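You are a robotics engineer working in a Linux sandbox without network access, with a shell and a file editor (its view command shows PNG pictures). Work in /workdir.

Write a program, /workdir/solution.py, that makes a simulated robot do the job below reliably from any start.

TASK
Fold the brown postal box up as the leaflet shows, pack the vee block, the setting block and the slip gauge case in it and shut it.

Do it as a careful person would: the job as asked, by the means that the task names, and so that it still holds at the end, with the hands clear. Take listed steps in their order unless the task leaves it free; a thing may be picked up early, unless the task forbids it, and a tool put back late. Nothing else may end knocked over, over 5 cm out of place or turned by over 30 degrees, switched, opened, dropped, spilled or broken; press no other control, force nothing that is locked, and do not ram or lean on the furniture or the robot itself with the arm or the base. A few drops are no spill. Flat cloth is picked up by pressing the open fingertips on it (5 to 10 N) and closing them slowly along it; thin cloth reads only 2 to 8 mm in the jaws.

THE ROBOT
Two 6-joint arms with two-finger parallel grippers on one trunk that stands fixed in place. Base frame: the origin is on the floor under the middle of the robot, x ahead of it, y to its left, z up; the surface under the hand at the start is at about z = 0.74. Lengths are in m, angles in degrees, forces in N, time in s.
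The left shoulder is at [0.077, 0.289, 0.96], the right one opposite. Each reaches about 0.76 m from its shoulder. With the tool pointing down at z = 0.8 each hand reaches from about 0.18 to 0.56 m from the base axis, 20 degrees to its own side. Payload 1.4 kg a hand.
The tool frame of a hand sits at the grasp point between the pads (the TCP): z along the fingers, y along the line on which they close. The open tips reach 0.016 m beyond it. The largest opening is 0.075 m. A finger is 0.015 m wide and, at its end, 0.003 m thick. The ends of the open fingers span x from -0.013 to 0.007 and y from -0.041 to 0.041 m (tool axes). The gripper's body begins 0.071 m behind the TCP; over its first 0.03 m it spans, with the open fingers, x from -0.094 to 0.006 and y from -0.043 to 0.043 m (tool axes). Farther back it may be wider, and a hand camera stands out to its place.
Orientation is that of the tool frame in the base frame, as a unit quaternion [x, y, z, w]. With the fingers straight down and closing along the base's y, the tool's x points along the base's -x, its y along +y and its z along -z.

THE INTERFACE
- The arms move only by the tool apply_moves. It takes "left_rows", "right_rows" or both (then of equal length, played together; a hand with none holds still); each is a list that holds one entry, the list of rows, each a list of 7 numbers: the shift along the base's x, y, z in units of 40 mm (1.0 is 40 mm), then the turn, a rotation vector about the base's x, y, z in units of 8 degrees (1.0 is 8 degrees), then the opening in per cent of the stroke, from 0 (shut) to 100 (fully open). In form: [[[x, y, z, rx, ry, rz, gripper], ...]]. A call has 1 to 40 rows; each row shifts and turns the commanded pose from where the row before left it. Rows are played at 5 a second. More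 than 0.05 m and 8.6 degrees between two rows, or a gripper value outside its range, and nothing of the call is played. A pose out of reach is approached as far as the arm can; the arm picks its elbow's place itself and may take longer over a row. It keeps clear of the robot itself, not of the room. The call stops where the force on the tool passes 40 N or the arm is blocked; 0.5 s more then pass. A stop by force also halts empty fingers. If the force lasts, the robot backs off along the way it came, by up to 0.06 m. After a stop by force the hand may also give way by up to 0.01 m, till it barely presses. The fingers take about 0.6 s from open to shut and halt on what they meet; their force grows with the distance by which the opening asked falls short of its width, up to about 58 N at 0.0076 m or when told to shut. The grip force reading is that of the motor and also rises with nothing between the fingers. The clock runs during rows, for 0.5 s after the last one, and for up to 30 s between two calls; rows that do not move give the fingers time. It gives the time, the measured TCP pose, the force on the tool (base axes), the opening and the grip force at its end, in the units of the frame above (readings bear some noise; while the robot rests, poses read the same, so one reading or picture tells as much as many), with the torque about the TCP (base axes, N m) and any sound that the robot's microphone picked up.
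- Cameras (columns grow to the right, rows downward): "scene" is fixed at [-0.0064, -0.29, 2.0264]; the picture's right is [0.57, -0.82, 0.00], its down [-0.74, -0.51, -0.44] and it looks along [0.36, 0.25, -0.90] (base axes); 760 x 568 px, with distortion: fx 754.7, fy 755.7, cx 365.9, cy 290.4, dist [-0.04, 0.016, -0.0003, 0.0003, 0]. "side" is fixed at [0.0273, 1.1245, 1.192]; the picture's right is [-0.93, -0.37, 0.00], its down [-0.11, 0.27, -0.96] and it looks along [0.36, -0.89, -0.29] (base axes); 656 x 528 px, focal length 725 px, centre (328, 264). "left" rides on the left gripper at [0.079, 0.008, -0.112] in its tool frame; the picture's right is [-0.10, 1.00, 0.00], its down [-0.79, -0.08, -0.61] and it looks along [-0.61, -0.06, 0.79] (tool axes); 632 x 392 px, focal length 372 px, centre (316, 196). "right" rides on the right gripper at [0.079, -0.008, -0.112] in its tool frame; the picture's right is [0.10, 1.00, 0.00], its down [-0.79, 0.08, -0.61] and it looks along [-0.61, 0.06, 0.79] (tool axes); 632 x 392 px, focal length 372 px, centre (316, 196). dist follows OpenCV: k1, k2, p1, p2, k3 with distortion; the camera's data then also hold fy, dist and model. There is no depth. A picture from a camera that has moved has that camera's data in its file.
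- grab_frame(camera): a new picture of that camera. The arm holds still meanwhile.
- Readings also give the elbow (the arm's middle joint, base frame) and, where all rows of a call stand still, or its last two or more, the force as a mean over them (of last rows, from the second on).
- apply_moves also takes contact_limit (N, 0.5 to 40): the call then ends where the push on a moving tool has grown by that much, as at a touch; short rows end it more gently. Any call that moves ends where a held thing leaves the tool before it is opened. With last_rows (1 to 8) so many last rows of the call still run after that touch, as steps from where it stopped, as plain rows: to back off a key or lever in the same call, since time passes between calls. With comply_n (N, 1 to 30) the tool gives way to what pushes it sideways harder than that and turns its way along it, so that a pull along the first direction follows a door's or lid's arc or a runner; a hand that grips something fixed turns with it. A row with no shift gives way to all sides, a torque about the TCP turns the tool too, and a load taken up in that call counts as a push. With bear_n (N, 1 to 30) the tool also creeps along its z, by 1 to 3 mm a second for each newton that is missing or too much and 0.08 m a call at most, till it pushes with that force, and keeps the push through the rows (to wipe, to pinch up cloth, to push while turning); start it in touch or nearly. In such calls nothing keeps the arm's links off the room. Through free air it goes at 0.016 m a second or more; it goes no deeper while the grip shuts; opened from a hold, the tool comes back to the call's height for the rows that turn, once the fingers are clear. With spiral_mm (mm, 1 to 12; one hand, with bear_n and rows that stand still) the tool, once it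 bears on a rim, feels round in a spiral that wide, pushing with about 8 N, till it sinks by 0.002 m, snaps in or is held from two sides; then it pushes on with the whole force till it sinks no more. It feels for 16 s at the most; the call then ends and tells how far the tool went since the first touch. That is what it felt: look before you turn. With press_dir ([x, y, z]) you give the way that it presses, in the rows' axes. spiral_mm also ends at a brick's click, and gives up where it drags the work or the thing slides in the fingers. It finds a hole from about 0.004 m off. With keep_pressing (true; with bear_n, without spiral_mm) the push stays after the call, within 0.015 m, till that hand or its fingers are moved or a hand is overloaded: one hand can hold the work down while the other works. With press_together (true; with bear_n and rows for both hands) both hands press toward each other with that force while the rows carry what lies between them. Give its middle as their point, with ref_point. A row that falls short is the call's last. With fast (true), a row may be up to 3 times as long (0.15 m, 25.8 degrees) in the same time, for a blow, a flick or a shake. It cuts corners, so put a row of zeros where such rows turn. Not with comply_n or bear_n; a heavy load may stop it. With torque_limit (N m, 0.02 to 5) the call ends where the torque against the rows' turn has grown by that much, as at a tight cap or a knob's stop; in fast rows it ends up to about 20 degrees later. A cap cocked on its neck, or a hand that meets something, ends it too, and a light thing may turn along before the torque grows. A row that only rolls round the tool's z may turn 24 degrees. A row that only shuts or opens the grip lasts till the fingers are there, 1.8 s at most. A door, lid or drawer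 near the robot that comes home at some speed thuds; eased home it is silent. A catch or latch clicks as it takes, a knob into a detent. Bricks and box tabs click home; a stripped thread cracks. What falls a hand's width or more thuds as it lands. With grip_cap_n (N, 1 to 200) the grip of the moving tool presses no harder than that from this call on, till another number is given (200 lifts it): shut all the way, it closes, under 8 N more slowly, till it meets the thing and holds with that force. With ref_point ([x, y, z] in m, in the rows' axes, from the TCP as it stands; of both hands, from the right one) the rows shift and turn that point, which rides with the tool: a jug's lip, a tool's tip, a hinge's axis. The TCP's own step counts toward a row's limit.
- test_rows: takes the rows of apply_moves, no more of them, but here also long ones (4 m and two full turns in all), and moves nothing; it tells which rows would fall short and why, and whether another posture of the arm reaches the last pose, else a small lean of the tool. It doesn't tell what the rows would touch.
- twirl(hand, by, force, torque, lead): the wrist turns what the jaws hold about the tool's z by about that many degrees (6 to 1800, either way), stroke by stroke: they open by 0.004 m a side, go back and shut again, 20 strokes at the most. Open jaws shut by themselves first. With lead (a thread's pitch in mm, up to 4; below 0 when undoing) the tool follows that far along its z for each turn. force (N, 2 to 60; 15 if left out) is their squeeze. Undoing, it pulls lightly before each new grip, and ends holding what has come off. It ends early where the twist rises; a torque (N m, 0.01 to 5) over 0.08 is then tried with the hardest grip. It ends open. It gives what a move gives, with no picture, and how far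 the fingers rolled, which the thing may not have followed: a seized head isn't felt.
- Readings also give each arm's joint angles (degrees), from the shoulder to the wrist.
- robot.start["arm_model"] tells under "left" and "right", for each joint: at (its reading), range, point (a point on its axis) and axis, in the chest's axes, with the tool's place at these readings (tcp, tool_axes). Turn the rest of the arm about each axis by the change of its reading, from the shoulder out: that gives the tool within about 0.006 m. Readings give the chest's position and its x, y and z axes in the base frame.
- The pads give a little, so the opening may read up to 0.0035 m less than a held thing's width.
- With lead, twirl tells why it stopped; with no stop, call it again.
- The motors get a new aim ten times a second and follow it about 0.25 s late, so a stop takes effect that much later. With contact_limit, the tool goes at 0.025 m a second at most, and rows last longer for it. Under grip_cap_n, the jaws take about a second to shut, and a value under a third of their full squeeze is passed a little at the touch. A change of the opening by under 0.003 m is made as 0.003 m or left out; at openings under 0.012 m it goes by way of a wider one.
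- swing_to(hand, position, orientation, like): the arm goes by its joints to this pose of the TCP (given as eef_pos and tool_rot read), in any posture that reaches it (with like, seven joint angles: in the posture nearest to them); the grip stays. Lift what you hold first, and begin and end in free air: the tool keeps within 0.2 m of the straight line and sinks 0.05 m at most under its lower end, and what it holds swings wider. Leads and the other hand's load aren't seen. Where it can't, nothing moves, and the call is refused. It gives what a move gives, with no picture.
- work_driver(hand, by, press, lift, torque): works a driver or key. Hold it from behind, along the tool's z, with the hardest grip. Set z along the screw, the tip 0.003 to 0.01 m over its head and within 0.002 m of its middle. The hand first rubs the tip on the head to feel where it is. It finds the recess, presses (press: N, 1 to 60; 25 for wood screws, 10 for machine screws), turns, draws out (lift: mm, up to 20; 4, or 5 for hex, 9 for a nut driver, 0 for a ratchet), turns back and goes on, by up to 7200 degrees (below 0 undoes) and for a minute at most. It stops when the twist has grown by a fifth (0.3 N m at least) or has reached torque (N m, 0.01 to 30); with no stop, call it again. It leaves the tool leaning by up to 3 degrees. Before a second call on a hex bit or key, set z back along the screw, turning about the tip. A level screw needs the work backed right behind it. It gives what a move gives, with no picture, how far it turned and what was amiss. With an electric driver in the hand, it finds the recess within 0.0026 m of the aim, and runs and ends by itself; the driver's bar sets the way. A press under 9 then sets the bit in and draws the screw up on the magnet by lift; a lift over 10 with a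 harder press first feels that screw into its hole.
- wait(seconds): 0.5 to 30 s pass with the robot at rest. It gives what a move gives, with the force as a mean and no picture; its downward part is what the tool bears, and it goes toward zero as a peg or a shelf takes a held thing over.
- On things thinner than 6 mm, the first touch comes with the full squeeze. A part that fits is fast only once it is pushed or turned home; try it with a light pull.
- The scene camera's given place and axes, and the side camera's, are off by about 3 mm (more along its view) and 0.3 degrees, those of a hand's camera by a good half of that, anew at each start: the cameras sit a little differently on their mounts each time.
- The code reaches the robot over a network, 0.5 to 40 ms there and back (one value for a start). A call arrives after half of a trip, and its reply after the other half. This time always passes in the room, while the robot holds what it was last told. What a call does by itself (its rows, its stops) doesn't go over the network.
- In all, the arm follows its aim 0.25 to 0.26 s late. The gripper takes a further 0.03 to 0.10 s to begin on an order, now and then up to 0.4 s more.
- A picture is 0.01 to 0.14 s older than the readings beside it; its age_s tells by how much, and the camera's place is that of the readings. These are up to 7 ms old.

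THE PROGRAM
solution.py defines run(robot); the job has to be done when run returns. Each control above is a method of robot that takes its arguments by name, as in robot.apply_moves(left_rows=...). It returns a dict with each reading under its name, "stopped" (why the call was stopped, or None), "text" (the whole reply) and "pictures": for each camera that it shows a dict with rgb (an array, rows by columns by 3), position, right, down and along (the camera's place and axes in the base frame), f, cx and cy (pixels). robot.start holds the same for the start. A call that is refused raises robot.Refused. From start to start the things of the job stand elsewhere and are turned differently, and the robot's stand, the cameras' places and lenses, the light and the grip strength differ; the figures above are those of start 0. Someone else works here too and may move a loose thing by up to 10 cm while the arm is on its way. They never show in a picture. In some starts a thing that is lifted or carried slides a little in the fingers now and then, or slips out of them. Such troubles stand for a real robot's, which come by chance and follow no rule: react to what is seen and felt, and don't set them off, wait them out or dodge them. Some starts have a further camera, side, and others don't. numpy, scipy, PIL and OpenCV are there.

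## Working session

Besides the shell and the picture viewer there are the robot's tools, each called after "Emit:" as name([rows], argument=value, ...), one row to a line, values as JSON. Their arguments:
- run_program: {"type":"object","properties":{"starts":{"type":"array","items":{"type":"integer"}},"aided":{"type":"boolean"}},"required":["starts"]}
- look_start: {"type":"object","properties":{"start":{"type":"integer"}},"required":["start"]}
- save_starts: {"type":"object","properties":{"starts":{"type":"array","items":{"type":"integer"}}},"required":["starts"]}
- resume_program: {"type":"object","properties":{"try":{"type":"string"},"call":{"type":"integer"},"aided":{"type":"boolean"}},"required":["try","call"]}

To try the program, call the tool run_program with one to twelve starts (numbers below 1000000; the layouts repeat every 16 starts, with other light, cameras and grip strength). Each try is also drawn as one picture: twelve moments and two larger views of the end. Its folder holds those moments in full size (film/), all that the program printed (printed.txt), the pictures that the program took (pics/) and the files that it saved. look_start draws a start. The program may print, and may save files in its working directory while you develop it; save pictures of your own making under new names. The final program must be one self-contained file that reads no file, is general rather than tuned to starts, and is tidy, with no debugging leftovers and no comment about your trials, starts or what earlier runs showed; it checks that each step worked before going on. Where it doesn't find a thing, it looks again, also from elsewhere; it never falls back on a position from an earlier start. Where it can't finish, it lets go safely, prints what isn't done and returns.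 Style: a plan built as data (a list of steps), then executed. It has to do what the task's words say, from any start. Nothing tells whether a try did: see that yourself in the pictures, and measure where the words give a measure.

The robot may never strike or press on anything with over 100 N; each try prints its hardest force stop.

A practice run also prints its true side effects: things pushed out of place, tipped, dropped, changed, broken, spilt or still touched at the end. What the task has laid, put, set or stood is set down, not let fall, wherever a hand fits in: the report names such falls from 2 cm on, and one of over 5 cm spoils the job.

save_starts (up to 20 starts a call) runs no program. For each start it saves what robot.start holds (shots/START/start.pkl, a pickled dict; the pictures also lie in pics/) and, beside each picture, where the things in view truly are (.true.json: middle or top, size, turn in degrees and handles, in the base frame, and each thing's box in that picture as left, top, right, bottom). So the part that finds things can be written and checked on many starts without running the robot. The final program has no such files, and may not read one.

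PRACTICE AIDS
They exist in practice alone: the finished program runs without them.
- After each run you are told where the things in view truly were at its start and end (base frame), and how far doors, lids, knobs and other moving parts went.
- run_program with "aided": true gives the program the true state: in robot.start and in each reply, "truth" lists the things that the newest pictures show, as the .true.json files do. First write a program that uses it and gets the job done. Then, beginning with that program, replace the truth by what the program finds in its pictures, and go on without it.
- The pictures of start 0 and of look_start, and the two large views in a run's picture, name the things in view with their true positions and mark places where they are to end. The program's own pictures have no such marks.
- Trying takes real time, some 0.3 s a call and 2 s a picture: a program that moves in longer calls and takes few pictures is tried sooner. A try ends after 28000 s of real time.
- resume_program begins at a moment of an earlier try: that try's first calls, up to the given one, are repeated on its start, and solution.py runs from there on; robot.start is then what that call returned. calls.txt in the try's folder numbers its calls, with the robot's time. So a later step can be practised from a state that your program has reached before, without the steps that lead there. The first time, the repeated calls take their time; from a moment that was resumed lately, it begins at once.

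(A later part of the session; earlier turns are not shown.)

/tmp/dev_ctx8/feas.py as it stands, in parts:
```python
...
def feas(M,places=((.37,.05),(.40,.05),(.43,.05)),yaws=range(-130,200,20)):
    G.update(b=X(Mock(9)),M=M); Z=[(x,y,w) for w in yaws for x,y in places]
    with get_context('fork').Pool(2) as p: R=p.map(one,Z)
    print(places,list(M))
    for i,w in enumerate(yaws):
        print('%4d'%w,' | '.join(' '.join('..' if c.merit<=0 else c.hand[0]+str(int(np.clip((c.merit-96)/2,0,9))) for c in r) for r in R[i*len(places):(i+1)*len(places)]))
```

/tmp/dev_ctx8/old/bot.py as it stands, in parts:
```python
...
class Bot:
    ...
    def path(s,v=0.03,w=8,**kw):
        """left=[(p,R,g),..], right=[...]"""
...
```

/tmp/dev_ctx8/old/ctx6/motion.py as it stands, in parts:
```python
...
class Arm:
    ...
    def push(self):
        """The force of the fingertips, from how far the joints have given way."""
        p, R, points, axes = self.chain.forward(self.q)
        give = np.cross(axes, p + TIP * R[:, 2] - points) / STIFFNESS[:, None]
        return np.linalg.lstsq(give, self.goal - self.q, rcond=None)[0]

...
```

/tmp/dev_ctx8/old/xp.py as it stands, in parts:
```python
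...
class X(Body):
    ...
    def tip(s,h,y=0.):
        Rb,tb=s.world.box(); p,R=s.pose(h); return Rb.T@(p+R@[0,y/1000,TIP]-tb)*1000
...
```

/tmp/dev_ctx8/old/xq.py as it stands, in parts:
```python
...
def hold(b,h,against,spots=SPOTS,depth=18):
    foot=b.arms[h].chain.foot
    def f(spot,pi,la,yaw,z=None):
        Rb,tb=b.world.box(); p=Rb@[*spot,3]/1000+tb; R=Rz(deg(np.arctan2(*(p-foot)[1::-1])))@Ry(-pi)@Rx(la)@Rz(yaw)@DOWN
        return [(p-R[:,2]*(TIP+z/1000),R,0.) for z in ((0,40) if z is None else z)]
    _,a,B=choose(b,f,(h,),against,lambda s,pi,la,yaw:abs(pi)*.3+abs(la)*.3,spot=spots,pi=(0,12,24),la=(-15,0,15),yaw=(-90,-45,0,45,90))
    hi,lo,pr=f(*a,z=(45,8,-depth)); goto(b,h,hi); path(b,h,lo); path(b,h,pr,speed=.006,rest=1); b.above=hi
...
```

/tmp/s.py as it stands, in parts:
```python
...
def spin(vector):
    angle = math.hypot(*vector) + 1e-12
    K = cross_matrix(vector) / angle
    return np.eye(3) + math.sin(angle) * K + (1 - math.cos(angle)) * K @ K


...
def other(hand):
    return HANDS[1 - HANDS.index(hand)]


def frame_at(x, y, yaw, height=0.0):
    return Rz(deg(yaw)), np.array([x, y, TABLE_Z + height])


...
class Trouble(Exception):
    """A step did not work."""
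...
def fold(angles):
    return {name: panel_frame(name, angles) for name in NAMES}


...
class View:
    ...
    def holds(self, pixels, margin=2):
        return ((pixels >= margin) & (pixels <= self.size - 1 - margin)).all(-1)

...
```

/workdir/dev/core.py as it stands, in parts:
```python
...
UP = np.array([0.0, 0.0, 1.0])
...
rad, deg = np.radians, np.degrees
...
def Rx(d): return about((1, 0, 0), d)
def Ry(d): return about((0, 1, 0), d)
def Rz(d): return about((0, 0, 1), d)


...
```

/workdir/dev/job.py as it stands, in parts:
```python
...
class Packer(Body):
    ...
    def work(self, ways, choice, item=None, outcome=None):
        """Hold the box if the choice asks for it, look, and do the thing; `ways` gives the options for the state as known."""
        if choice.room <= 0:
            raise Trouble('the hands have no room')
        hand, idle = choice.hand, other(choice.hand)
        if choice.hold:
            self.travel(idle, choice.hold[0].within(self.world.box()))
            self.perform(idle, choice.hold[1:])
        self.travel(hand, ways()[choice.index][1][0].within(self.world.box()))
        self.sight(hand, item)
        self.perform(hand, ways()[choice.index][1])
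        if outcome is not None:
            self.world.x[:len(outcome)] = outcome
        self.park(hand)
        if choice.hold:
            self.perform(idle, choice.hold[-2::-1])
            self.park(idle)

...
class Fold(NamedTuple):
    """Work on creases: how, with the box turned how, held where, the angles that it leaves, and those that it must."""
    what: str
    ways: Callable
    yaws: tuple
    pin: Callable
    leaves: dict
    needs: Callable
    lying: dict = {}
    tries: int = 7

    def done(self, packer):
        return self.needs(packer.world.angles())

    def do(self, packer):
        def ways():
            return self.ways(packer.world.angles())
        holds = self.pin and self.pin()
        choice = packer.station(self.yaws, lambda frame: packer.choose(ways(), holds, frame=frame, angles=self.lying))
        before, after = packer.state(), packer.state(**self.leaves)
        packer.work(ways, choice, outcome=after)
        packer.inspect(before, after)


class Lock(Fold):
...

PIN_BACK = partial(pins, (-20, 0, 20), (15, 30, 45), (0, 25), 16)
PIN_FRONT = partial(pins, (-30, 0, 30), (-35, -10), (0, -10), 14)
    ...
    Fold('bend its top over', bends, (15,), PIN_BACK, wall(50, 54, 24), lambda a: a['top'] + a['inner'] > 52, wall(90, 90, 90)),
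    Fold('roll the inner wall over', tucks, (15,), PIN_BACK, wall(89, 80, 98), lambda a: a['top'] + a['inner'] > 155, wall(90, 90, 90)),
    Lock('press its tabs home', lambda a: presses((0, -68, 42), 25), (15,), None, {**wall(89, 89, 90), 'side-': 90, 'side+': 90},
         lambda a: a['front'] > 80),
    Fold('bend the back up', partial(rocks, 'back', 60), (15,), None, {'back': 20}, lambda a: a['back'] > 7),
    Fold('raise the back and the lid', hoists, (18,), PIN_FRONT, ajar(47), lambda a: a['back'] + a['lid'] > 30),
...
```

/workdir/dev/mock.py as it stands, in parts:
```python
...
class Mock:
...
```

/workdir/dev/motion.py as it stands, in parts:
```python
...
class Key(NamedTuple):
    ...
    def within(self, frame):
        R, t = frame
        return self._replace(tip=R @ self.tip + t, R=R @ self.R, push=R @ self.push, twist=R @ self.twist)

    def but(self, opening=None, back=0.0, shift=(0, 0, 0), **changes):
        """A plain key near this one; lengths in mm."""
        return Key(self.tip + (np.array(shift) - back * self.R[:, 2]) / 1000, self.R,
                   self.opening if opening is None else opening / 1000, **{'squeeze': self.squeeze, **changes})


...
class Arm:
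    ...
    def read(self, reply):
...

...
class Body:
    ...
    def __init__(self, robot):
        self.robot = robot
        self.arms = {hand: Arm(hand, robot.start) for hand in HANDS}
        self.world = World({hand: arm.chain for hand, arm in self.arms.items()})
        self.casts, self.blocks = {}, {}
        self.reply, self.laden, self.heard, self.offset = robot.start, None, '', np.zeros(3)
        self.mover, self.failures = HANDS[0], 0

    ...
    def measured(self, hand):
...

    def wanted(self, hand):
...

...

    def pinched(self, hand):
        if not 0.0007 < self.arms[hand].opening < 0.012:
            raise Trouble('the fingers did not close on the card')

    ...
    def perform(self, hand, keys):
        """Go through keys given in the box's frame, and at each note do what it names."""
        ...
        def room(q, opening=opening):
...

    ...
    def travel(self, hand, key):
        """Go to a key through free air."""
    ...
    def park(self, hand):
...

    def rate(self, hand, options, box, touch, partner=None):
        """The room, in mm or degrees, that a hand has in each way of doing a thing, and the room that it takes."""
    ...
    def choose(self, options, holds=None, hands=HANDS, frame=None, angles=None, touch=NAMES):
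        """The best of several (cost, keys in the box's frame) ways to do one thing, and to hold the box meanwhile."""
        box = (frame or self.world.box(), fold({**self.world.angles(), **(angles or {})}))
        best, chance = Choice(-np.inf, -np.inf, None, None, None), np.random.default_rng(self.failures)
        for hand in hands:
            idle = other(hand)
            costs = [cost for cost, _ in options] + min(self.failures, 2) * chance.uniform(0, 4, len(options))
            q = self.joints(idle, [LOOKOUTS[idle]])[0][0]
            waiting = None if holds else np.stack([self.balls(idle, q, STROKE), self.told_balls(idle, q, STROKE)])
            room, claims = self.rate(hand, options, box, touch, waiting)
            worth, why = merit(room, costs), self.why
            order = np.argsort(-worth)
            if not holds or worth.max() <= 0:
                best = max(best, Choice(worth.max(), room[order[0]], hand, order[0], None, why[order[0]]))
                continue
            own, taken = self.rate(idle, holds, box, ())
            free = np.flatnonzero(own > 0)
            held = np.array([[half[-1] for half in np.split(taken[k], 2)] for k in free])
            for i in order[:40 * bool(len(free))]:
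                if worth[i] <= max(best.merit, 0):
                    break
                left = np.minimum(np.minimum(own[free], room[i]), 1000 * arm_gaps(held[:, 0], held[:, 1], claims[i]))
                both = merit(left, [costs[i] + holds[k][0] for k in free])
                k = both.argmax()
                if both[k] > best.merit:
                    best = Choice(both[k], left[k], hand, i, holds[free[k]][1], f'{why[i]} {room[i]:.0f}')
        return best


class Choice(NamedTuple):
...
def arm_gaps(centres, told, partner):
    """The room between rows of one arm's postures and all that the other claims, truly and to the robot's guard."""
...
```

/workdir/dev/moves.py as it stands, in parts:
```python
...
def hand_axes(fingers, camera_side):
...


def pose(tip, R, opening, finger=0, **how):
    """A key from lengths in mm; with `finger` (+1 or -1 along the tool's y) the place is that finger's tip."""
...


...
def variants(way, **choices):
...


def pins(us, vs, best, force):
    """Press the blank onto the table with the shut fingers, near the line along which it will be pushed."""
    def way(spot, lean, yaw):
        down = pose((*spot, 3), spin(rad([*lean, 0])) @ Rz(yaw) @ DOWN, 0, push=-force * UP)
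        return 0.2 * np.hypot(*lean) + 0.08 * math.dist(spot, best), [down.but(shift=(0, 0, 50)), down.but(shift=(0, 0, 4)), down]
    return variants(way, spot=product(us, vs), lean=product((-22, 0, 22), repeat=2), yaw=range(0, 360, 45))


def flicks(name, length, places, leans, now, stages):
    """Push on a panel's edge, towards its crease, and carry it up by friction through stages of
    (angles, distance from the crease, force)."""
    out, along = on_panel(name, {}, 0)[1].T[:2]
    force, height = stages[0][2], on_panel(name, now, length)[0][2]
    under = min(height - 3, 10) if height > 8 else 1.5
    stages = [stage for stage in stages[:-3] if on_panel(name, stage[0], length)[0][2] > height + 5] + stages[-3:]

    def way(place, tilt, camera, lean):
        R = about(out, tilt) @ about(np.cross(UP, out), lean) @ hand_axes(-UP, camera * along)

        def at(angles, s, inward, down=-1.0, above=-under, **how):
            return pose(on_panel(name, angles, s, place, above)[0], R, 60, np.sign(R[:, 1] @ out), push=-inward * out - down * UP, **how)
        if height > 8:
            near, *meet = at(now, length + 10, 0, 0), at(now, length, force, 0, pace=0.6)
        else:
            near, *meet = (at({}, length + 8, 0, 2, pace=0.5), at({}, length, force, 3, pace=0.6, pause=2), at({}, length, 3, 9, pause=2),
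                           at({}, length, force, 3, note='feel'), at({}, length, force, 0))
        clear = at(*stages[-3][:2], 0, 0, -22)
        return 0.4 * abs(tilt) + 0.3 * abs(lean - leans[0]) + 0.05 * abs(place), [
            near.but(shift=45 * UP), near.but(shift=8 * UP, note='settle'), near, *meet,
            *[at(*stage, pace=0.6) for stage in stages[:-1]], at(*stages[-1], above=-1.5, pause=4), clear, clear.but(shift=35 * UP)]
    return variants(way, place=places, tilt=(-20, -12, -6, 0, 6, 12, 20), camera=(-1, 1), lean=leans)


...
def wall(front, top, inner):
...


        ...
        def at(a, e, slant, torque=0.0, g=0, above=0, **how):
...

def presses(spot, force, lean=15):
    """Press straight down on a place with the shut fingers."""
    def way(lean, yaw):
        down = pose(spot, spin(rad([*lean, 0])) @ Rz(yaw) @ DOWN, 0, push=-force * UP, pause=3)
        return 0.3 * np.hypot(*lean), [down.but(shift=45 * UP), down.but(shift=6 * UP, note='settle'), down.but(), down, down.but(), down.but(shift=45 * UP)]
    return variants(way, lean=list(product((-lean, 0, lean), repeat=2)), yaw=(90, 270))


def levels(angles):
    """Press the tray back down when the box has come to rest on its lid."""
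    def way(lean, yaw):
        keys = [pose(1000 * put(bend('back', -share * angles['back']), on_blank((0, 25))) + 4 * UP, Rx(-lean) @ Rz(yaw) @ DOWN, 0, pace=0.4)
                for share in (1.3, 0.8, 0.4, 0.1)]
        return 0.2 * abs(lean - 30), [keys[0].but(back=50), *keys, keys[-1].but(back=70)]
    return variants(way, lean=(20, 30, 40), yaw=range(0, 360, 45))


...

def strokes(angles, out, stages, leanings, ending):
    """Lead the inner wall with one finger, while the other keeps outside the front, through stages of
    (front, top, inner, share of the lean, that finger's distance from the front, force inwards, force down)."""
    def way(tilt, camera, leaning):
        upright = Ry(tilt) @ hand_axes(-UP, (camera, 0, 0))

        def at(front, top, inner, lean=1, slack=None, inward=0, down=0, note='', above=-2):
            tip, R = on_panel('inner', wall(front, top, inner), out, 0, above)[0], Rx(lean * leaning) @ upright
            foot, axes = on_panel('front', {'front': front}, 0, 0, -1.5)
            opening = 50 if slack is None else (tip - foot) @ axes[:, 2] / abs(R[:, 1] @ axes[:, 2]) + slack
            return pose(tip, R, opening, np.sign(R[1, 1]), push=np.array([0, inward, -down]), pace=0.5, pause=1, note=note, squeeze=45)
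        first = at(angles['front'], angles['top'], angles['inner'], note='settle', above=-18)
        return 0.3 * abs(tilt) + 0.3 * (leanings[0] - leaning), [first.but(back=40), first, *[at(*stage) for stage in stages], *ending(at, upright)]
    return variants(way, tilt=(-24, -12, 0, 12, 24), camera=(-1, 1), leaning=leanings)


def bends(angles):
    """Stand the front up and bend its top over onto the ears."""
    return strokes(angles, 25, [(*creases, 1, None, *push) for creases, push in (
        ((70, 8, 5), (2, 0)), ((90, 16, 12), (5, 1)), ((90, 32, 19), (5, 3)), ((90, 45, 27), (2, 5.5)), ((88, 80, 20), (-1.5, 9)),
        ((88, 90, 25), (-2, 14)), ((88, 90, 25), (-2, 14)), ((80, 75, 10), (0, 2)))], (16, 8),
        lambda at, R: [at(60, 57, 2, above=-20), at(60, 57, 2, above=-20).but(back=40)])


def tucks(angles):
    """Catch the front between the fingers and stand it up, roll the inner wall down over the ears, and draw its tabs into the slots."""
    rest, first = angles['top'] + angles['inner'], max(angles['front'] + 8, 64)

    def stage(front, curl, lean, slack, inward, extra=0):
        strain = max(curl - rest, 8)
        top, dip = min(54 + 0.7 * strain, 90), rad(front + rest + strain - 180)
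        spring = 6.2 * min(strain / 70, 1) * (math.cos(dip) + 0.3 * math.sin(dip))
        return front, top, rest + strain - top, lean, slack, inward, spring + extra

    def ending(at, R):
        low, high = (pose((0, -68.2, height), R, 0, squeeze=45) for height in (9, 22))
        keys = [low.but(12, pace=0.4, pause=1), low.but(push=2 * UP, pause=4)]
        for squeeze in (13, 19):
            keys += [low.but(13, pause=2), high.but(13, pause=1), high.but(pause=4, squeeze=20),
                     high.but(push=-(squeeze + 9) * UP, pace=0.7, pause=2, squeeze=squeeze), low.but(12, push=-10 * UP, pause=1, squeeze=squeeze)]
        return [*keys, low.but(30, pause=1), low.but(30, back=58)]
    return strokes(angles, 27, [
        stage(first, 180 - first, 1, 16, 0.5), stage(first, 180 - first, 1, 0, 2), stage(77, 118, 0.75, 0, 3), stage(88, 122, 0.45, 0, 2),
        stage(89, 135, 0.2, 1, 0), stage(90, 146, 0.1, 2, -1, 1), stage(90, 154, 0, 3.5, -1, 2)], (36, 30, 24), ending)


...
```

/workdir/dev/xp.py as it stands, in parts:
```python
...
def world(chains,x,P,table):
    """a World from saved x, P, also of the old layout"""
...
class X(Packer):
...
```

```bash
cd /workdir && python3 - <<'E'
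p='dev/moves.py'; s=open(p).read()
a=s.index("def pins("); b=s.index("def flicks(")
s=s[:a]+'''def pin(spot, R, force):
    on = pose((*spot, 3), R, 0)
    way_down = [on.but(shift=50 * UP), on.but(shift=4 * UP)]
    return [*way_down, on.but(push=-force * UP), *way_down[::-1]]


def pins(us, vs, best, force):
    """Press the blank onto the table with the shut fingers, near the line along which it will be pushed."""
    def way(spot, lean, yaw):
        return 0.2 * np.hypot(*lean) + 0.08 * math.dist(spot, best), pin(spot, spin(rad([*lean, 0])) @ Rz(yaw) @ DOWN, force)
    return variants(way, spot=product(us, vs), lean=product((-22, 0, 22), repeat=2), yaw=range(0, 360, 45))


'''+s[b:]
a=s.index("def presses("); b=s.index("def levels(")
s=s[:a]+'''def presses(places, pinning=False):
    """Press on the top of the front wall with the shut fingers, if need be after pinning the box."""
    def way(place, across, along, yaw):
        on = pose((place, -66.5, 43), Ry(along) @ Rx(across) @ Rz(yaw) @ DOWN, 0)
        return 0.3 * abs(across) + 0.15 * abs(along) + 0.06 * abs(yaw % 180 - 90), [
            *pinning * pin((place / 2, 25), on.R, 16), on.but(shift=45 * UP), on.but(shift=6 * UP, note='settle'), on,
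            on.but(push=-7 * UP, pause=1, note='borne'), on.but(push=-28 * UP, pause=3), on, on.but(shift=45 * UP)]
    return variants(way, place=places, across=(-12, 0, 12), along=(-30, -15, 0, 15, 30), yaw=(50, 90, 130, 230, 270, 310))


'''+s[b:]
s=s.replace("def strokes(angles, out, stages, leanings, ending):","def strokes(angles, out, places, stages, leanings, ending):")
s=s.replace("def way(tilt, camera, leaning):\n        upright","def way(place, tilt, camera, leaning):\n        upright")
s=s.replace("inward=0, down=0, note='', above=-2):","inward=0, down=0, above=-2, **how):").replace("pause=1, note=note, squeeze=45)","pause=1, squeeze=45, **how)")
s=s.replace("wall(front, top, inner), out, 0, above)[0], Rx","wall(front, top, inner), out, -place, above)[0], Rx")
s=s.replace("*ending(at, upright)]\n    return variants(way, tilt","*ending(at, place, upright)]\n    return variants(way, place=places, tilt")
s=s.replace("strokes(angles, 25, [","strokes(angles, 25, [0], [").replace("lambda at, R: [at(60","lambda at, *_: [at(60")
a=s.index("    def ending(at, R):"); b=s.index("        stage(first, 180 - first, 1, 16")
s=s[:a]+'''    def ending(at, place, R):
        home = pose((place, -68.2, 9), R, 0, squeeze=45)
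        return [home.but(12, pace=0.4, pause=1), home.but(push=2 * UP, pause=4), home.but(pause=2, squeeze=3), home.but(pause=4, note='pinched'),
                home.but(pause=2, squeeze=9, note='relieve'), home.but(30, pause=2), home.but(30, back=58)]
    return strokes(angles, 27, (-45, -25, 25, 45), [
'''+s[b:]
s=s.replace("roll the inner wall down over the ears, and draw its tabs into the slots.","roll the inner wall down over the ears, and hold its tabs over the slots.")
open(p,'w').write(s)

p='dev/motion.py'; s=open(p).read()
s=s.replace('''    def pinched(self, hand):''','''    def borne(self, hand):
        if self.measured(hand).tip[2] < self.wanted(hand).tip[2] - 0.011:
            raise Trouble('the fingers missed the wall')

    def relieve(self, hand):
        """Let the hand that pins the box go on with its keys."""
        keys, self.awaited = self.awaited, []
        self.perform(other(hand), keys)

    def pinched(self, hand):''')
s=s.replace("self.mover, self.failures = HANDS[0], 0","self.mover, self.failures, self.awaited = HANDS[0], 0, []")
s=s.replace('''            held = np.array([[half[-1] for half in np.split(taken[k], 2)] for k in free])
''','''            bearing = [key.push[2] < -10 for key in holds[0][1]]
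            held = np.array([[half[bearing] for half in np.split(taken[k], 2)] for k in free])
''')
s=s.replace('''                left = np.minimum(np.minimum(own[free], room[i]), 1000 * arm_gaps(held[:, 0], held[:, 1], claims[i]))
''','''                between = np.min([arm_gaps(*posture, claims[i]) for posture in held.transpose(2, 1, 0, 3, 4)], axis=0)
                left = np.minimum(np.minimum(own[free], room[i]), 1000 * between)
''')
open(p,'w').write(s)

p='dev/job.py'; s=open(p).read()
s=s.replace('''        if choice.hold:
            self.travel(idle, choice.hold[0].within(self.world.box()))
            self.perform(idle, choice.hold[1:])
''','''        self.awaited = choice.hold[3:]
        if choice.hold:
            self.travel(idle, choice.hold[0].within(self.world.box()))
            self.perform(idle, choice.hold[1:3])
''')
s=s.replace('''        if choice.hold:
            self.perform(idle, choice.hold[-2::-1])
            self.park(idle)
''','''        self.relieve(hand)
        self.park(idle)
''')
s=s.replace('''    lying: dict = {}
    tries: int = 7
''','''    lying: dict = {}
    touch: list = NAMES
    tries: int = 7
''').replace("frame=frame, angles=self.lying))","frame=frame, angles=self.lying, touch=self.touch))")
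a=s.index("    Fold('roll the inner wall over'"); b=s.index("    Fold('bend the back up'")
s=s[:a]+'''    Fold('roll the inner wall over', tucks, (15,), partial(presses, (-62, -45, 45, 62), True), TRAY, lambda a: a['front'] > 80, TRAY,
         [name for name in NAMES if 'side' not in name]),
    Lock('press its tabs home', lambda a: presses([0]), (15,), None, TRAY, lambda a: a['front'] > 80),
'''+s[b:]
s=s.replace("PIN_BACK = partial","TRAY = {**wall(89, 89, 90), 'side-': 90, 'side+': 90, 'front ear-': 90, 'front ear+': 90}\nPIN_BACK = partial")
open(p,'w').write(s)
p='dev/motion.py'; s=open(p).read()
s=s.replace("Choice(-np.inf, -np.inf, None, None, None)","Choice(-np.inf, -np.inf, None, None, [])").replace("hand, order[0], None, why","hand, order[0], [], why")
open(p,'w').write(s)
E
cat dev/feas.py dev/state.py
```

```text
"""feasibility tables: feas(dict name->(options,pins,angles))"""
import sys,os; os.environ['OPENBLAS_NUM_THREADS']='1'; sys.path[:0]=['/workdir','/workdir/dev']
from mock import Mock
from xp import *
from multiprocessing import get_context
G={}
def one(z):
    return [G['b'].choose(o,p,frame=frame_at(z[0],z[1],rad(z[2])),angles=a) for o,p,a in G['M'].values()]
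def feas(M,places=((.37,.05),(.40,.05),(.43,.05)),yaws=range(-130,200,20)):
    G.update(b=X(Mock(9)),M=M); Z=[(x,y,w) for w in yaws for x,y in places]
    with get_context('fork').Pool(2) as p: R=p.map(one,Z)
    print(places,list(M))
    for i,w in enumerate(yaws):
        print('%4d'%w,' | '.join(' '.join('..' if c.merit<=0 else c.hand[0]+str(int(np.clip((c.merit-96)/2,0,9))) for c in r) for r in R[i*len(places):(i+1)*len(places)]))
"""load a saved state offline"""
import sys,os; os.environ['OPENBLAS_NUM_THREADS']='1'; sys.path[:0]=['/workdir','/workdir/dev']
from xp import *
import util,glob
class _R:
    Refused=Exception
    def __init__(s): s.start=util.start(15)
def load(run,i):
    b=X(_R()); b.__dict__.update(pickle.load(open(rundir(run)+'/state_%02d.pk'%i,'rb'))); return b
from mont import mont
def rundir(run):
    if isinstance(run,tuple): return '/workdir/runs/%03d_start%d'%run
    return run if isinstance(run,str) else glob.glob('/workdir/runs/%03d_*'%run)[0]
_CH={}
def chains(run):
    if run not in _CH: _CH[run]=pickle.load(open(sorted(glob.glob(rundir(run)+'/i*.pk'))[0],'rb'))
    return _CH[run]['chains']
def ld(run,n):
    """view, world, record"""
    d=pickle.load(open(rundir(run)+'/v%03d.pk'%n,'rb')); p=dict(d['pic']); p['rgb']=cv2.imdecode(p['rgb'],1)
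    v=View(d['name'],p,d['q'],d['cast']); v.clear=np.unpackbits(d['clear'])[:v.clear.size].reshape(v.clear.shape).astype(np.float32); v.n=n
    W=world(chains(run),d['x'],d['P'],_CH[run]['table']); W.aim(v); return v,W,d
def bgr(v,g=.7): return np.ascontiguousarray((255*(v.rgb[...,::-1]/255.)**g).astype(np.uint8))
def insp(run,n): return pickle.load(open(rundir(run)+'/i%03d.pk'%n,'rb'))
def insps(run): return [int(f[-6:-3]) for f in sorted(glob.glob(rundir(run)+'/i*.pk'))]
def crop(v,W,x,size=(420,300),im=None):
    p=v.project(np.vstack(slabs(x[:3],dict(zip(CREASES,deg(x[3:]))))))
    c=(p.min(0)+p.max(0))/2; s=max((p.max(0)-p.min(0))/size)*1.1
    M=np.array([[1/s,0,size[0]/2-c[0]/s],[0,1/s,size[1]/2-c[1]/s]])
    return cv2.warpAffine(bgr(v) if im is None else im,M,size,flags=cv2.INTER_CUBIC)
def tray(v,x,im=None,size=(630,400),names=('base','side+','side-','front')):
    S=slabs(x[:3],dict(zip(CREASES,deg(x[3:]))))
    p=v.project(np.vstack([S[NAMES.index(n)] for n in names]))
    c=(p.min(0)+p.max(0))/2; s=max((p.max(0)-p.min(0))/size)*1.25
    M=np.array([[1/s,0,size[0]/2-c[0]/s],[0,1/s,size[1]/2-c[1]/s]])
    return cv2.warpAffine(bgr(v) if im is None else im,M,size,flags=cv2.INTER_CUBIC),M

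def allowed(W,I):
    def f(place):
        if I['leaflet']:
            R,t,bounds=I['leaflet']
            if block_gaps(bounds,(np.r_[place,TABLE_Z]+np.linspace(0,.25,11)[:,None]*UP-t)@R).min()<.025: return False
        return inside(W.table,place)>0
    return f
def found(v,W,I,known={}):
    c=v.clear.copy(); F=find_items(v,allowed(W,I),lambda p:CARD*(inside(HULLS[0],relative(frame_at(*p,0),W.box())[1][:2])>0),known); v.clear=c
    return {k:(fit_item(v,ITEMS[k],p[:2],p[3])[0],p) for k,p in F.items()}
```

```bash
cd /workdir && sed -i "s/return \[G\['b'\].choose(o,p,frame=frame_at(z\[0\],z\[1\],rad(z\[2\])),angles=a) for o,p,a in/return [G['b'].choose(o,p,frame=frame_at(z[0],z[1],rad(z[2])),angles=a,touch=t[0] if t else NAMES) for o,p,a,*t in/" dev/feas.py && time python3 - <<'E'
import sys; sys.path[:0]=['/workdir/dev']
from feas import *
A={**TRAY,'back ear-':86,'back ear+':86}
S=PLAN[16]
feas({'tuck':(tucks({**A,**wall(50,54,25)}),S.pin(),A,S.touch),'old':(tucks({**A,**wall(50,54,25)}),PIN_BACK(),A)},places=((.37,.07),(.40,.07),(.44,.07),(.40,.13),(.40,.0)),yaws=range(-30,41,15))
E
```

```text
multiprocessing.pool.RemoteTraceback: 
"""
Traceback (most recent call last):
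  File "/workdir/dev/feas.py", line 8, in one
    return [G['b'].choose(o,p,frame=frame_at(z[0],z[1],rad(z[2])),angles=a,touch=t[0] if t else NAMES) for o,p,a,*t in G['M'].values()]
            ~~~~~~~~~~~~~^^^^^^^^^^^^^^^^^^^^^^^^^^^^^^^^^^^^^^^^^^^^^^^^^^^^^^^^^^^^^^^^^^^^^^^^^^^^^
  File "/workdir/dev/motion.py", line 363, in choose
    room, claims = self.rate(hand, options, box, touch, waiting)
                   ~~~~~~~~~^^^^^^^^^^^^^^^^^^^^^^^^^^^^^^^^^^^^
  File "/workdir/dev/motion.py", line 348, in rate
    gaps = {'joints': room[i], **self.gaps(hand, asked[i], opening[i], partner, centres, box, touch)}
                                 ~~~~~~~~~^^^^^^^^^^^^^^^^^^^^^^^^^^^^^^^^^^^^^^^^^^^^^^^^^^^^^^^^^^
  File "/workdir/dev/motion.py", line 172, in gaps
    gaps['edge'] = np.where(low, inside(self.world.table, centres[..., :2]) - 0.004, 1)
                                 ~~~~~~^^^^^^^^^^^^^^^^^^^^^^^^^^^^^^^^^^^^
  File "/workdir/dev/model.py", line 143, in inside
    ways = unit(np.roll(hull, -1, 0) - hull)
                ~~~~~~~^^^^^^^^^^^^^
numpy.exceptions.AxisError: axis 0 is out of bounds for array of dimension 0
"""

The above exception was the direct cause of the following exception:

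Traceback (most recent call last):
  File "<stdin>", line 5, in <module>
  File "/workdir/dev/feas.py", line 11, in feas
    with get_context('fork').Pool(2) as p: R=p.map(one,Z)
                                             ~~~~~^^^^^^^
numpy.exceptions.AxisError: axis 0 is out of bounds for array of dimension 0

real	0m0.853s
user	0m0.753s
sys	0m0.109s
```

```bash
cd /workdir && sed -i "s/G.update(b=X(Mock(9)),M=M);/G.update(b=X(Mock(9)),M=M); G['b'].world.table=np.array([[.2,-.5],[1,-.5],[1,.5],[.2,.5]]);/" dev/feas.py && cat > /tmp/f.py <<'E'
import sys; sys.path[:0]=['/workdir/dev']
from feas import *
A={**TRAY,'back ear-':86,'back ear+':86}
S=PLAN[16]
feas({'tuck':(tucks({**A,**wall(50,54,25)}),S.pin(),A,S.touch),'old':(tucks({**A,**wall(50,54,25)}),PIN_BACK(),A)},places=((.37,.07),(.40,.07),(.44,.07),(.40,.13),(.40,.0)),yaws=range(-30,41,15))
E
time python3 /tmp/f.py 2>&1 | tail
```

```text
((0.37, 0.07), (0.4, 0.07), (0.44, 0.07), (0.4, 0.13), (0.4, 0.0)) ['tuck', 'old']
 -30 .. r7 | .. r7 | .. r7 | .. r7 | .. r7
 -15 .. r6 | .. r7 | .. r6 | .. r6 | .. r7
   0 .. r6 | .. r6 | .. r6 | .. r6 | .. r7
  15 .. r6 | .. r6 | .. r6 | .. r5 | .. r7
  30 r0 r6 | r0 r5 | .. r6 | r0 r5 | .. r5
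real	1m15.919s
user	2m9.665s
sys	0m18.273s
```

```bash
cd /workdir && cat > /tmp/f.py <<'E'
import sys; sys.path[:0]=['/workdir/dev']
from feas import *
A={**TRAY,'back ear-':86,'back ear+':86}
S=PLAN[16]
b=X(Mock(9)); b.world.table=np.array([[.2,-.5],[1,-.5],[1,.5],[.2,.5]])
O=tucks({**A,**wall(50,54,25)}); ON=list(product((-45,-25,25,45),(-24,-12,0,12,24),(-1,1),(36,30,24)))
HN=list(product((-65,65),(-45,-30,-15,0),(-45,-30,-15,0,15,30,45),range(0,360,30)))
H=[(0,[pose((p,-66.5,43),Ry(al)@Rx(ac)@Rz(y)@DOWN,0,push=-f*UP) for f in (0,28)]) for p,ac,al,y in HN]
for yaw in (-30,-15,0,15,30):
  box=(frame_at(.4,.07,rad(yaw)),fold(A))
  r,c=b.rate('right',O,box,S.touch); own,tk=b.rate('left',H,box,())
  free=np.flatnonzero(own>0); held=np.array([np.split(tk[k],2) for k in free]); res=[]
  for i in np.flatnonzero(r>0):
    n=len(c[i])//2; part=c[i][[n-3,2*n-3]]
    bt=1000*np.min([arm_gaps(*p,part) for p in held.transpose(2,1,0,3,4)],0)
    l=np.minimum(np.minimum(own[free],r[i]),bt)
    for ac in (-45,-30,-15,0):
        m=np.array([HN[k][1]==ac for k in free]); k=np.where(m,l,-99).argmax(); res.append((round(l[k]),ac,ON[i],HN[free[k]],round(r[i]),round(own[free[k]]),round(bt[k])))
  print(yaw,len(free),(r>0).sum())
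  for ac in (-45,-30,-15,0): print('   ',max(x for x in res if x[1]==ac))
E
time python3 /tmp/f.py 2>&1 | tail -30
```

```text
-30 218 73
    (10, -45, (45, 0, -1, 36), (-65, -45, -15, 60), 19, 10, 11)
    (11, -30, (25, 12, -1, 36), (-65, -30, -15, 90), 11, 12, 17)
    (2, -15, (25, 24, -1, 36), (-65, -15, -15, 90), 2, 5, 21)
    (-3, 0, (25, 24, -1, 36), (-65, 0, -15, 300), 2, 9, -3)
-15 220 43
    (11, -45, (45, 0, -1, 36), (-65, -45, 30, 30), 17, 11, 12)
    (7, -30, (45, 0, -1, 36), (-65, -30, -15, 90), 17, 11, 7)
    (4, -15, (-25, -24, 1, 30), (65, -15, 0, 90), 4, 12, 9)
    (4, 0, (-25, -24, 1, 30), (65, 0, 0, 60), 4, 20, 6)
0 235 36
    (18, -45, (-25, -24, -1, 30), (65, -45, 15, 330), 18, 25, 18)
    (1, -30, (-25, -12, -1, 36), (65, -30, 30, 90), 23, 1, 1)
    (-1, -15, (-25, -24, -1, 36), (65, -15, 15, 60), 16, 7, -1)
    (-17, 0, (-25, -24, -1, 36), (65, 0, 0, 60), 16, 21, -17)
15 257 30
    (23, -45, (-45, -12, -1, 36), (65, -45, 30, 300), 23, 25, 24)
    (20, -30, (-45, -24, -1, 36), (65, -30, 15, 300), 20, 32, 26)
    (9, -15, (-45, -24, -1, 36), (65, -15, 15, 60), 20, 18, 9)
    (-11, 0, (-45, -24, -1, 36), (65, 0, 0, 60), 20, 12, -11)
30 294 30
    (23, -45, (-45, -12, -1, 36), (65, -45, 30, 300), 23, 25, 24)
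    (23, -30, (-45, -12, -1, 36), (65, -30, 30, 300), 23, 25, 23)
    (15, -15, (-45, -24, -1, 36), (65, -15, 15, 270), 20, 19, 15)
    (4, 0, (-25, -24, -1, 36), (65, 0, 15, 60), 20, 4, 8)
real	0m8.198s
user	0m7.327s
sys	0m0.846s
```

```bash
cd /workdir && grep -n "^DOWN" dev/core.py && cat > /tmp/f.py <<'E'
import sys; sys.path[:0]=['/workdir/dev']
from feas import *
A={**TRAY,'back ear-':86,'back ear+':86}
S=PLAN[16]
b=X(Mock(9)); b.world.table=np.array([[.2,-.5],[1,-.5],[1,.5],[.2,.5]]); print(deg(b.arms['left'].chain.limits).T)
O=tucks({**A,**wall(50,54,25)}); ON=list(product((-45,-25,25,45),(-24,-12,0,12,24),(-1,1),(36,30,24)))
HN=list(product((-60,-40,40,60),(25,32,39),range(-60,61,15),(-20,0,20)))
def key(p,lean,h,side,f):
    R=Rz(h)@Ry(side)@Rx(-lean)@hand_axes(-UP,(0,-1,0))
    return pose(np.array([p,-66.5,42])-R@[-17,0,-12],R,0,push=-f*UP)
H=[(0,[key(*z,f) for f in (0,28)]) for z in HN]
for yaw in (-30,-15,0,15,30):
  box=(frame_at(.4,.07,rad(yaw)),fold(A))
  r,c=b.rate('right',O,box,S.touch); own,tk=b.rate('left',H,box,['front','top','inner','front ear-','front ear+'])
  free=np.flatnonzero(own>0); held=np.array([np.split(tk[k],2) for k in free]); res=[]
  print(yaw,len(free),(r>0).sum())
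  if not len(free): continue
  for i in np.flatnonzero(r>0):
    n=len(c[i])//2; part=c[i][[n-3,2*n-3]]
    bt=1000*np.min([arm_gaps(*p,part) for p in held.transpose(2,1,0,3,4)],0)
    l=np.minimum(np.minimum(own[free],r[i]),bt)
    for ac in (25,32,39):
        m=np.array([HN[k][1]==ac for k in free]); k=np.where(m,l,-99).argmax(); res.append((round(l[k]),ac,ON[i],HN[free[k]],round(r[i]),round(own[free[k]]),round(bt[k])))
  for ac in (25,32,39): print('   ',max(x for x in res if x[1]==ac))
E
time python3 /tmp/f.py 2>&1 | tail -30
```

```text
22:DOWN = np.diag([-1.0, 1.0, -1.0])
[[-148.  -88.    2.  -88.    2. -118.]
 [ 173.  118.  175.   88.  178.  118.]]
-30 141 73
    (2, 25, (25, 24, -1, 36), (-60, 25, -45, -20), 2, 24, 3)
    (5, 32, (25, 12, -1, 36), (-60, 32, 0, -20), 11, 6, 5)
    (7, 39, (25, 12, -1, 36), (-40, 39, -15, -20), 11, 17, 7)
-15 125 43
    (4, 25, (-25, -24, 1, 30), (40, 25, 0, 20), 4, 10, 9)
    (4, 32, (-25, -24, 1, 30), (40, 32, 0, 20), 4, 11, 16)
    (3, 39, (-25, -24, 1, 30), (60, 39, -15, 0), 4, 3, 6)
0 105 36
    (-14, 25, (25, 0, -1, 36), (-40, 25, -30, -20), 13, 24, -14)
    (0, 32, (-25, -24, -1, 36), (60, 32, -15, 20), 16, 0, 4)
    (5, 39, (-25, -24, -1, 36), (60, 39, -15, 20), 16, 5, 8)
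15 90 30
    (0, 25, (-45, -12, -1, 36), (60, 25, -15, 20), 23, 0, 1)
    (5, 32, (-45, -24, -1, 36), (40, 32, -30, 20), 20, 5, 10)
    (7, 39, (-45, -24, -1, 36), (60, 39, -45, 0), 20, 15, 7)
30 78 30
    (3, 25, (-25, -24, -1, 36), (60, 25, -30, 20), 20, 3, 6)
    (4, 32, (-25, -24, -1, 36), (60, 32, -30, 20), 20, 4, 10)
    (8, 39, (-45, -24, -1, 36), (60, 39, -60, 0), 20, 11, 8)
real	0m4.049s
user	0m3.564s
sys	0m0.404s
```

```bash
cd /workdir && cat > /tmp/f.py <<'E'
import sys; sys.path[:0]=['/workdir/dev']
from feas import *
A={**TRAY,'back ear-':86,'back ear+':86}
S=PLAN[16]
b=X(Mock(9)); b.world.table=np.array([[.2,-.5],[1,-.5],[1,.5],[.2,.5]])
O=tucks({**A,**wall(50,54,25)}); ON=list(product((-45,-25,25,45),(-24,-12,0,12,24),(-1,1),(36,30,24)))
HN=list(product((-65,65),(20,30,40,50),(15,30,45,60,120,135,150,165),(75,90,105,255,270,285)))
def key(p,lean,h,roll,f):
    return pose(np.array([p,-66.5,42]),Rz(h)@Ry(lean)@Rz(roll)@DOWN,0,push=-f*UP)
H=[(0,[key(*z,f) for f in (0,26)]) for z in HN]
for yaw in (-30,-15,0,15,30,40):
  box=(frame_at(.4,.07,rad(yaw)),fold(A))
  r,c=b.rate('right',O,box,S.touch); own,tk=b.rate('left',H,box,['front','top','inner','front ear-','front ear+'])
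  free=np.flatnonzero(own>0); held=np.array([np.split(tk[k],2) for k in free]); res=[]
  print(yaw,len(free),(r>0).sum())
  if not len(free): continue
  for i in np.flatnonzero(r>0):
    bt=1000*np.min([arm_gaps(*p,c[i]) for p in held.transpose(2,1,0,3,4)],0)
    l=np.minimum(np.minimum(own[free],r[i]),bt)
    for ac in (15,30,45,60):
        m=np.array([HN[k][2] in (ac,180-ac) for k in free]); k=np.where(m,l,-99).argmax(); res.append((round(l[k]),ac,ON[i],HN[free[k]],round(r[i]),round(own[free[k]]),round(bt[k])))
  for ac in (15,30,45,60): print('   ',max(x for x in res if x[1]==ac))
E
time python3 /tmp/f.py 2>&1 | tail -30
```

```text
-30 110 73
    (-23, 15, (25, 24, -1, 36), (65, 50, 165, 285), 2, 8, -23)
    (-26, 30, (45, 0, -1, 36), (-65, 30, 30, 75), 19, 10, -26)
    (-28, 45, (25, 24, -1, 36), (65, 50, 135, 285), 2, 19, -28)
    (1, 60, (25, 24, -1, 36), (-65, 30, 120, 285), 2, 1, 7)
-15 117 43
    (-38, 15, (45, -12, -1, 36), (65, 50, 165, 285), 23, 7, -38)
    (-29, 30, (-25, -24, 1, 36), (-65, 40, 30, 75), 1, 1, -29)
    (-32, 45, (25, -24, -1, 36), (65, 50, 135, 285), 14, 19, -32)
    (-20, 60, (-25, -24, 1, 36), (65, 40, 120, 255), 1, 37, -20)
0 131 36
    (-39, 15, (25, 0, -1, 36), (-65, 30, 165, 105), 13, 1, -39)
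    (-38, 30, (25, -24, -1, 36), (65, 50, 150, 285), 20, 10, -38)
    (-33, 45, (25, -24, -1, 36), (65, 50, 135, 285), 20, 19, -33)
    (-24, 60, (-25, -24, -1, 36), (65, 50, 120, 255), 16, 33, -24)
15 157 30
    (-28, 15, (45, -12, -1, 36), (-65, 40, 165, 90), 23, 2, -28)
    (-28, 30, (45, -12, -1, 36), (-65, 40, 150, 105), 23, 0, -28)
    (-29, 45, (-25, 0, -1, 36), (-65, 20, 135, 270), 20, 3, -29)
    (21, 60, (-45, -12, -1, 36), (65, 50, 60, 255), 23, 23, 21)
30 179 30
    (-30, 15, (45, -12, -1, 36), (-65, 50, 165, 75), 12, 3, -30)
    (-25, 30, (45, -12, -1, 36), (-65, 40, 150, 75), 12, 6, -25)
    (18, 45, (-25, -24, -1, 36), (65, 40, 45, 255), 20, 18, 18)
    (21, 60, (-45, -12, -1, 36), (65, 50, 60, 255), 23, 25, 21)
40 196 18
    (-43, 15, (45, -24, -1, 30), (-65, 50, 165, 105), 20, 3, -43)
    (1, 30, (-25, -24, -1, 36), (65, 20, 30, 285), 20, 1, 9)
    (23, 45, (-45, -12, -1, 30), (65, 50, 45, 255), 23, 25, 28)
    (21, 60, (-45, -12, -1, 36), (65, 50, 60, 255), 21, 25, 21)
real	0m24.261s
user	0m20.454s
sys	0m3.689s
```

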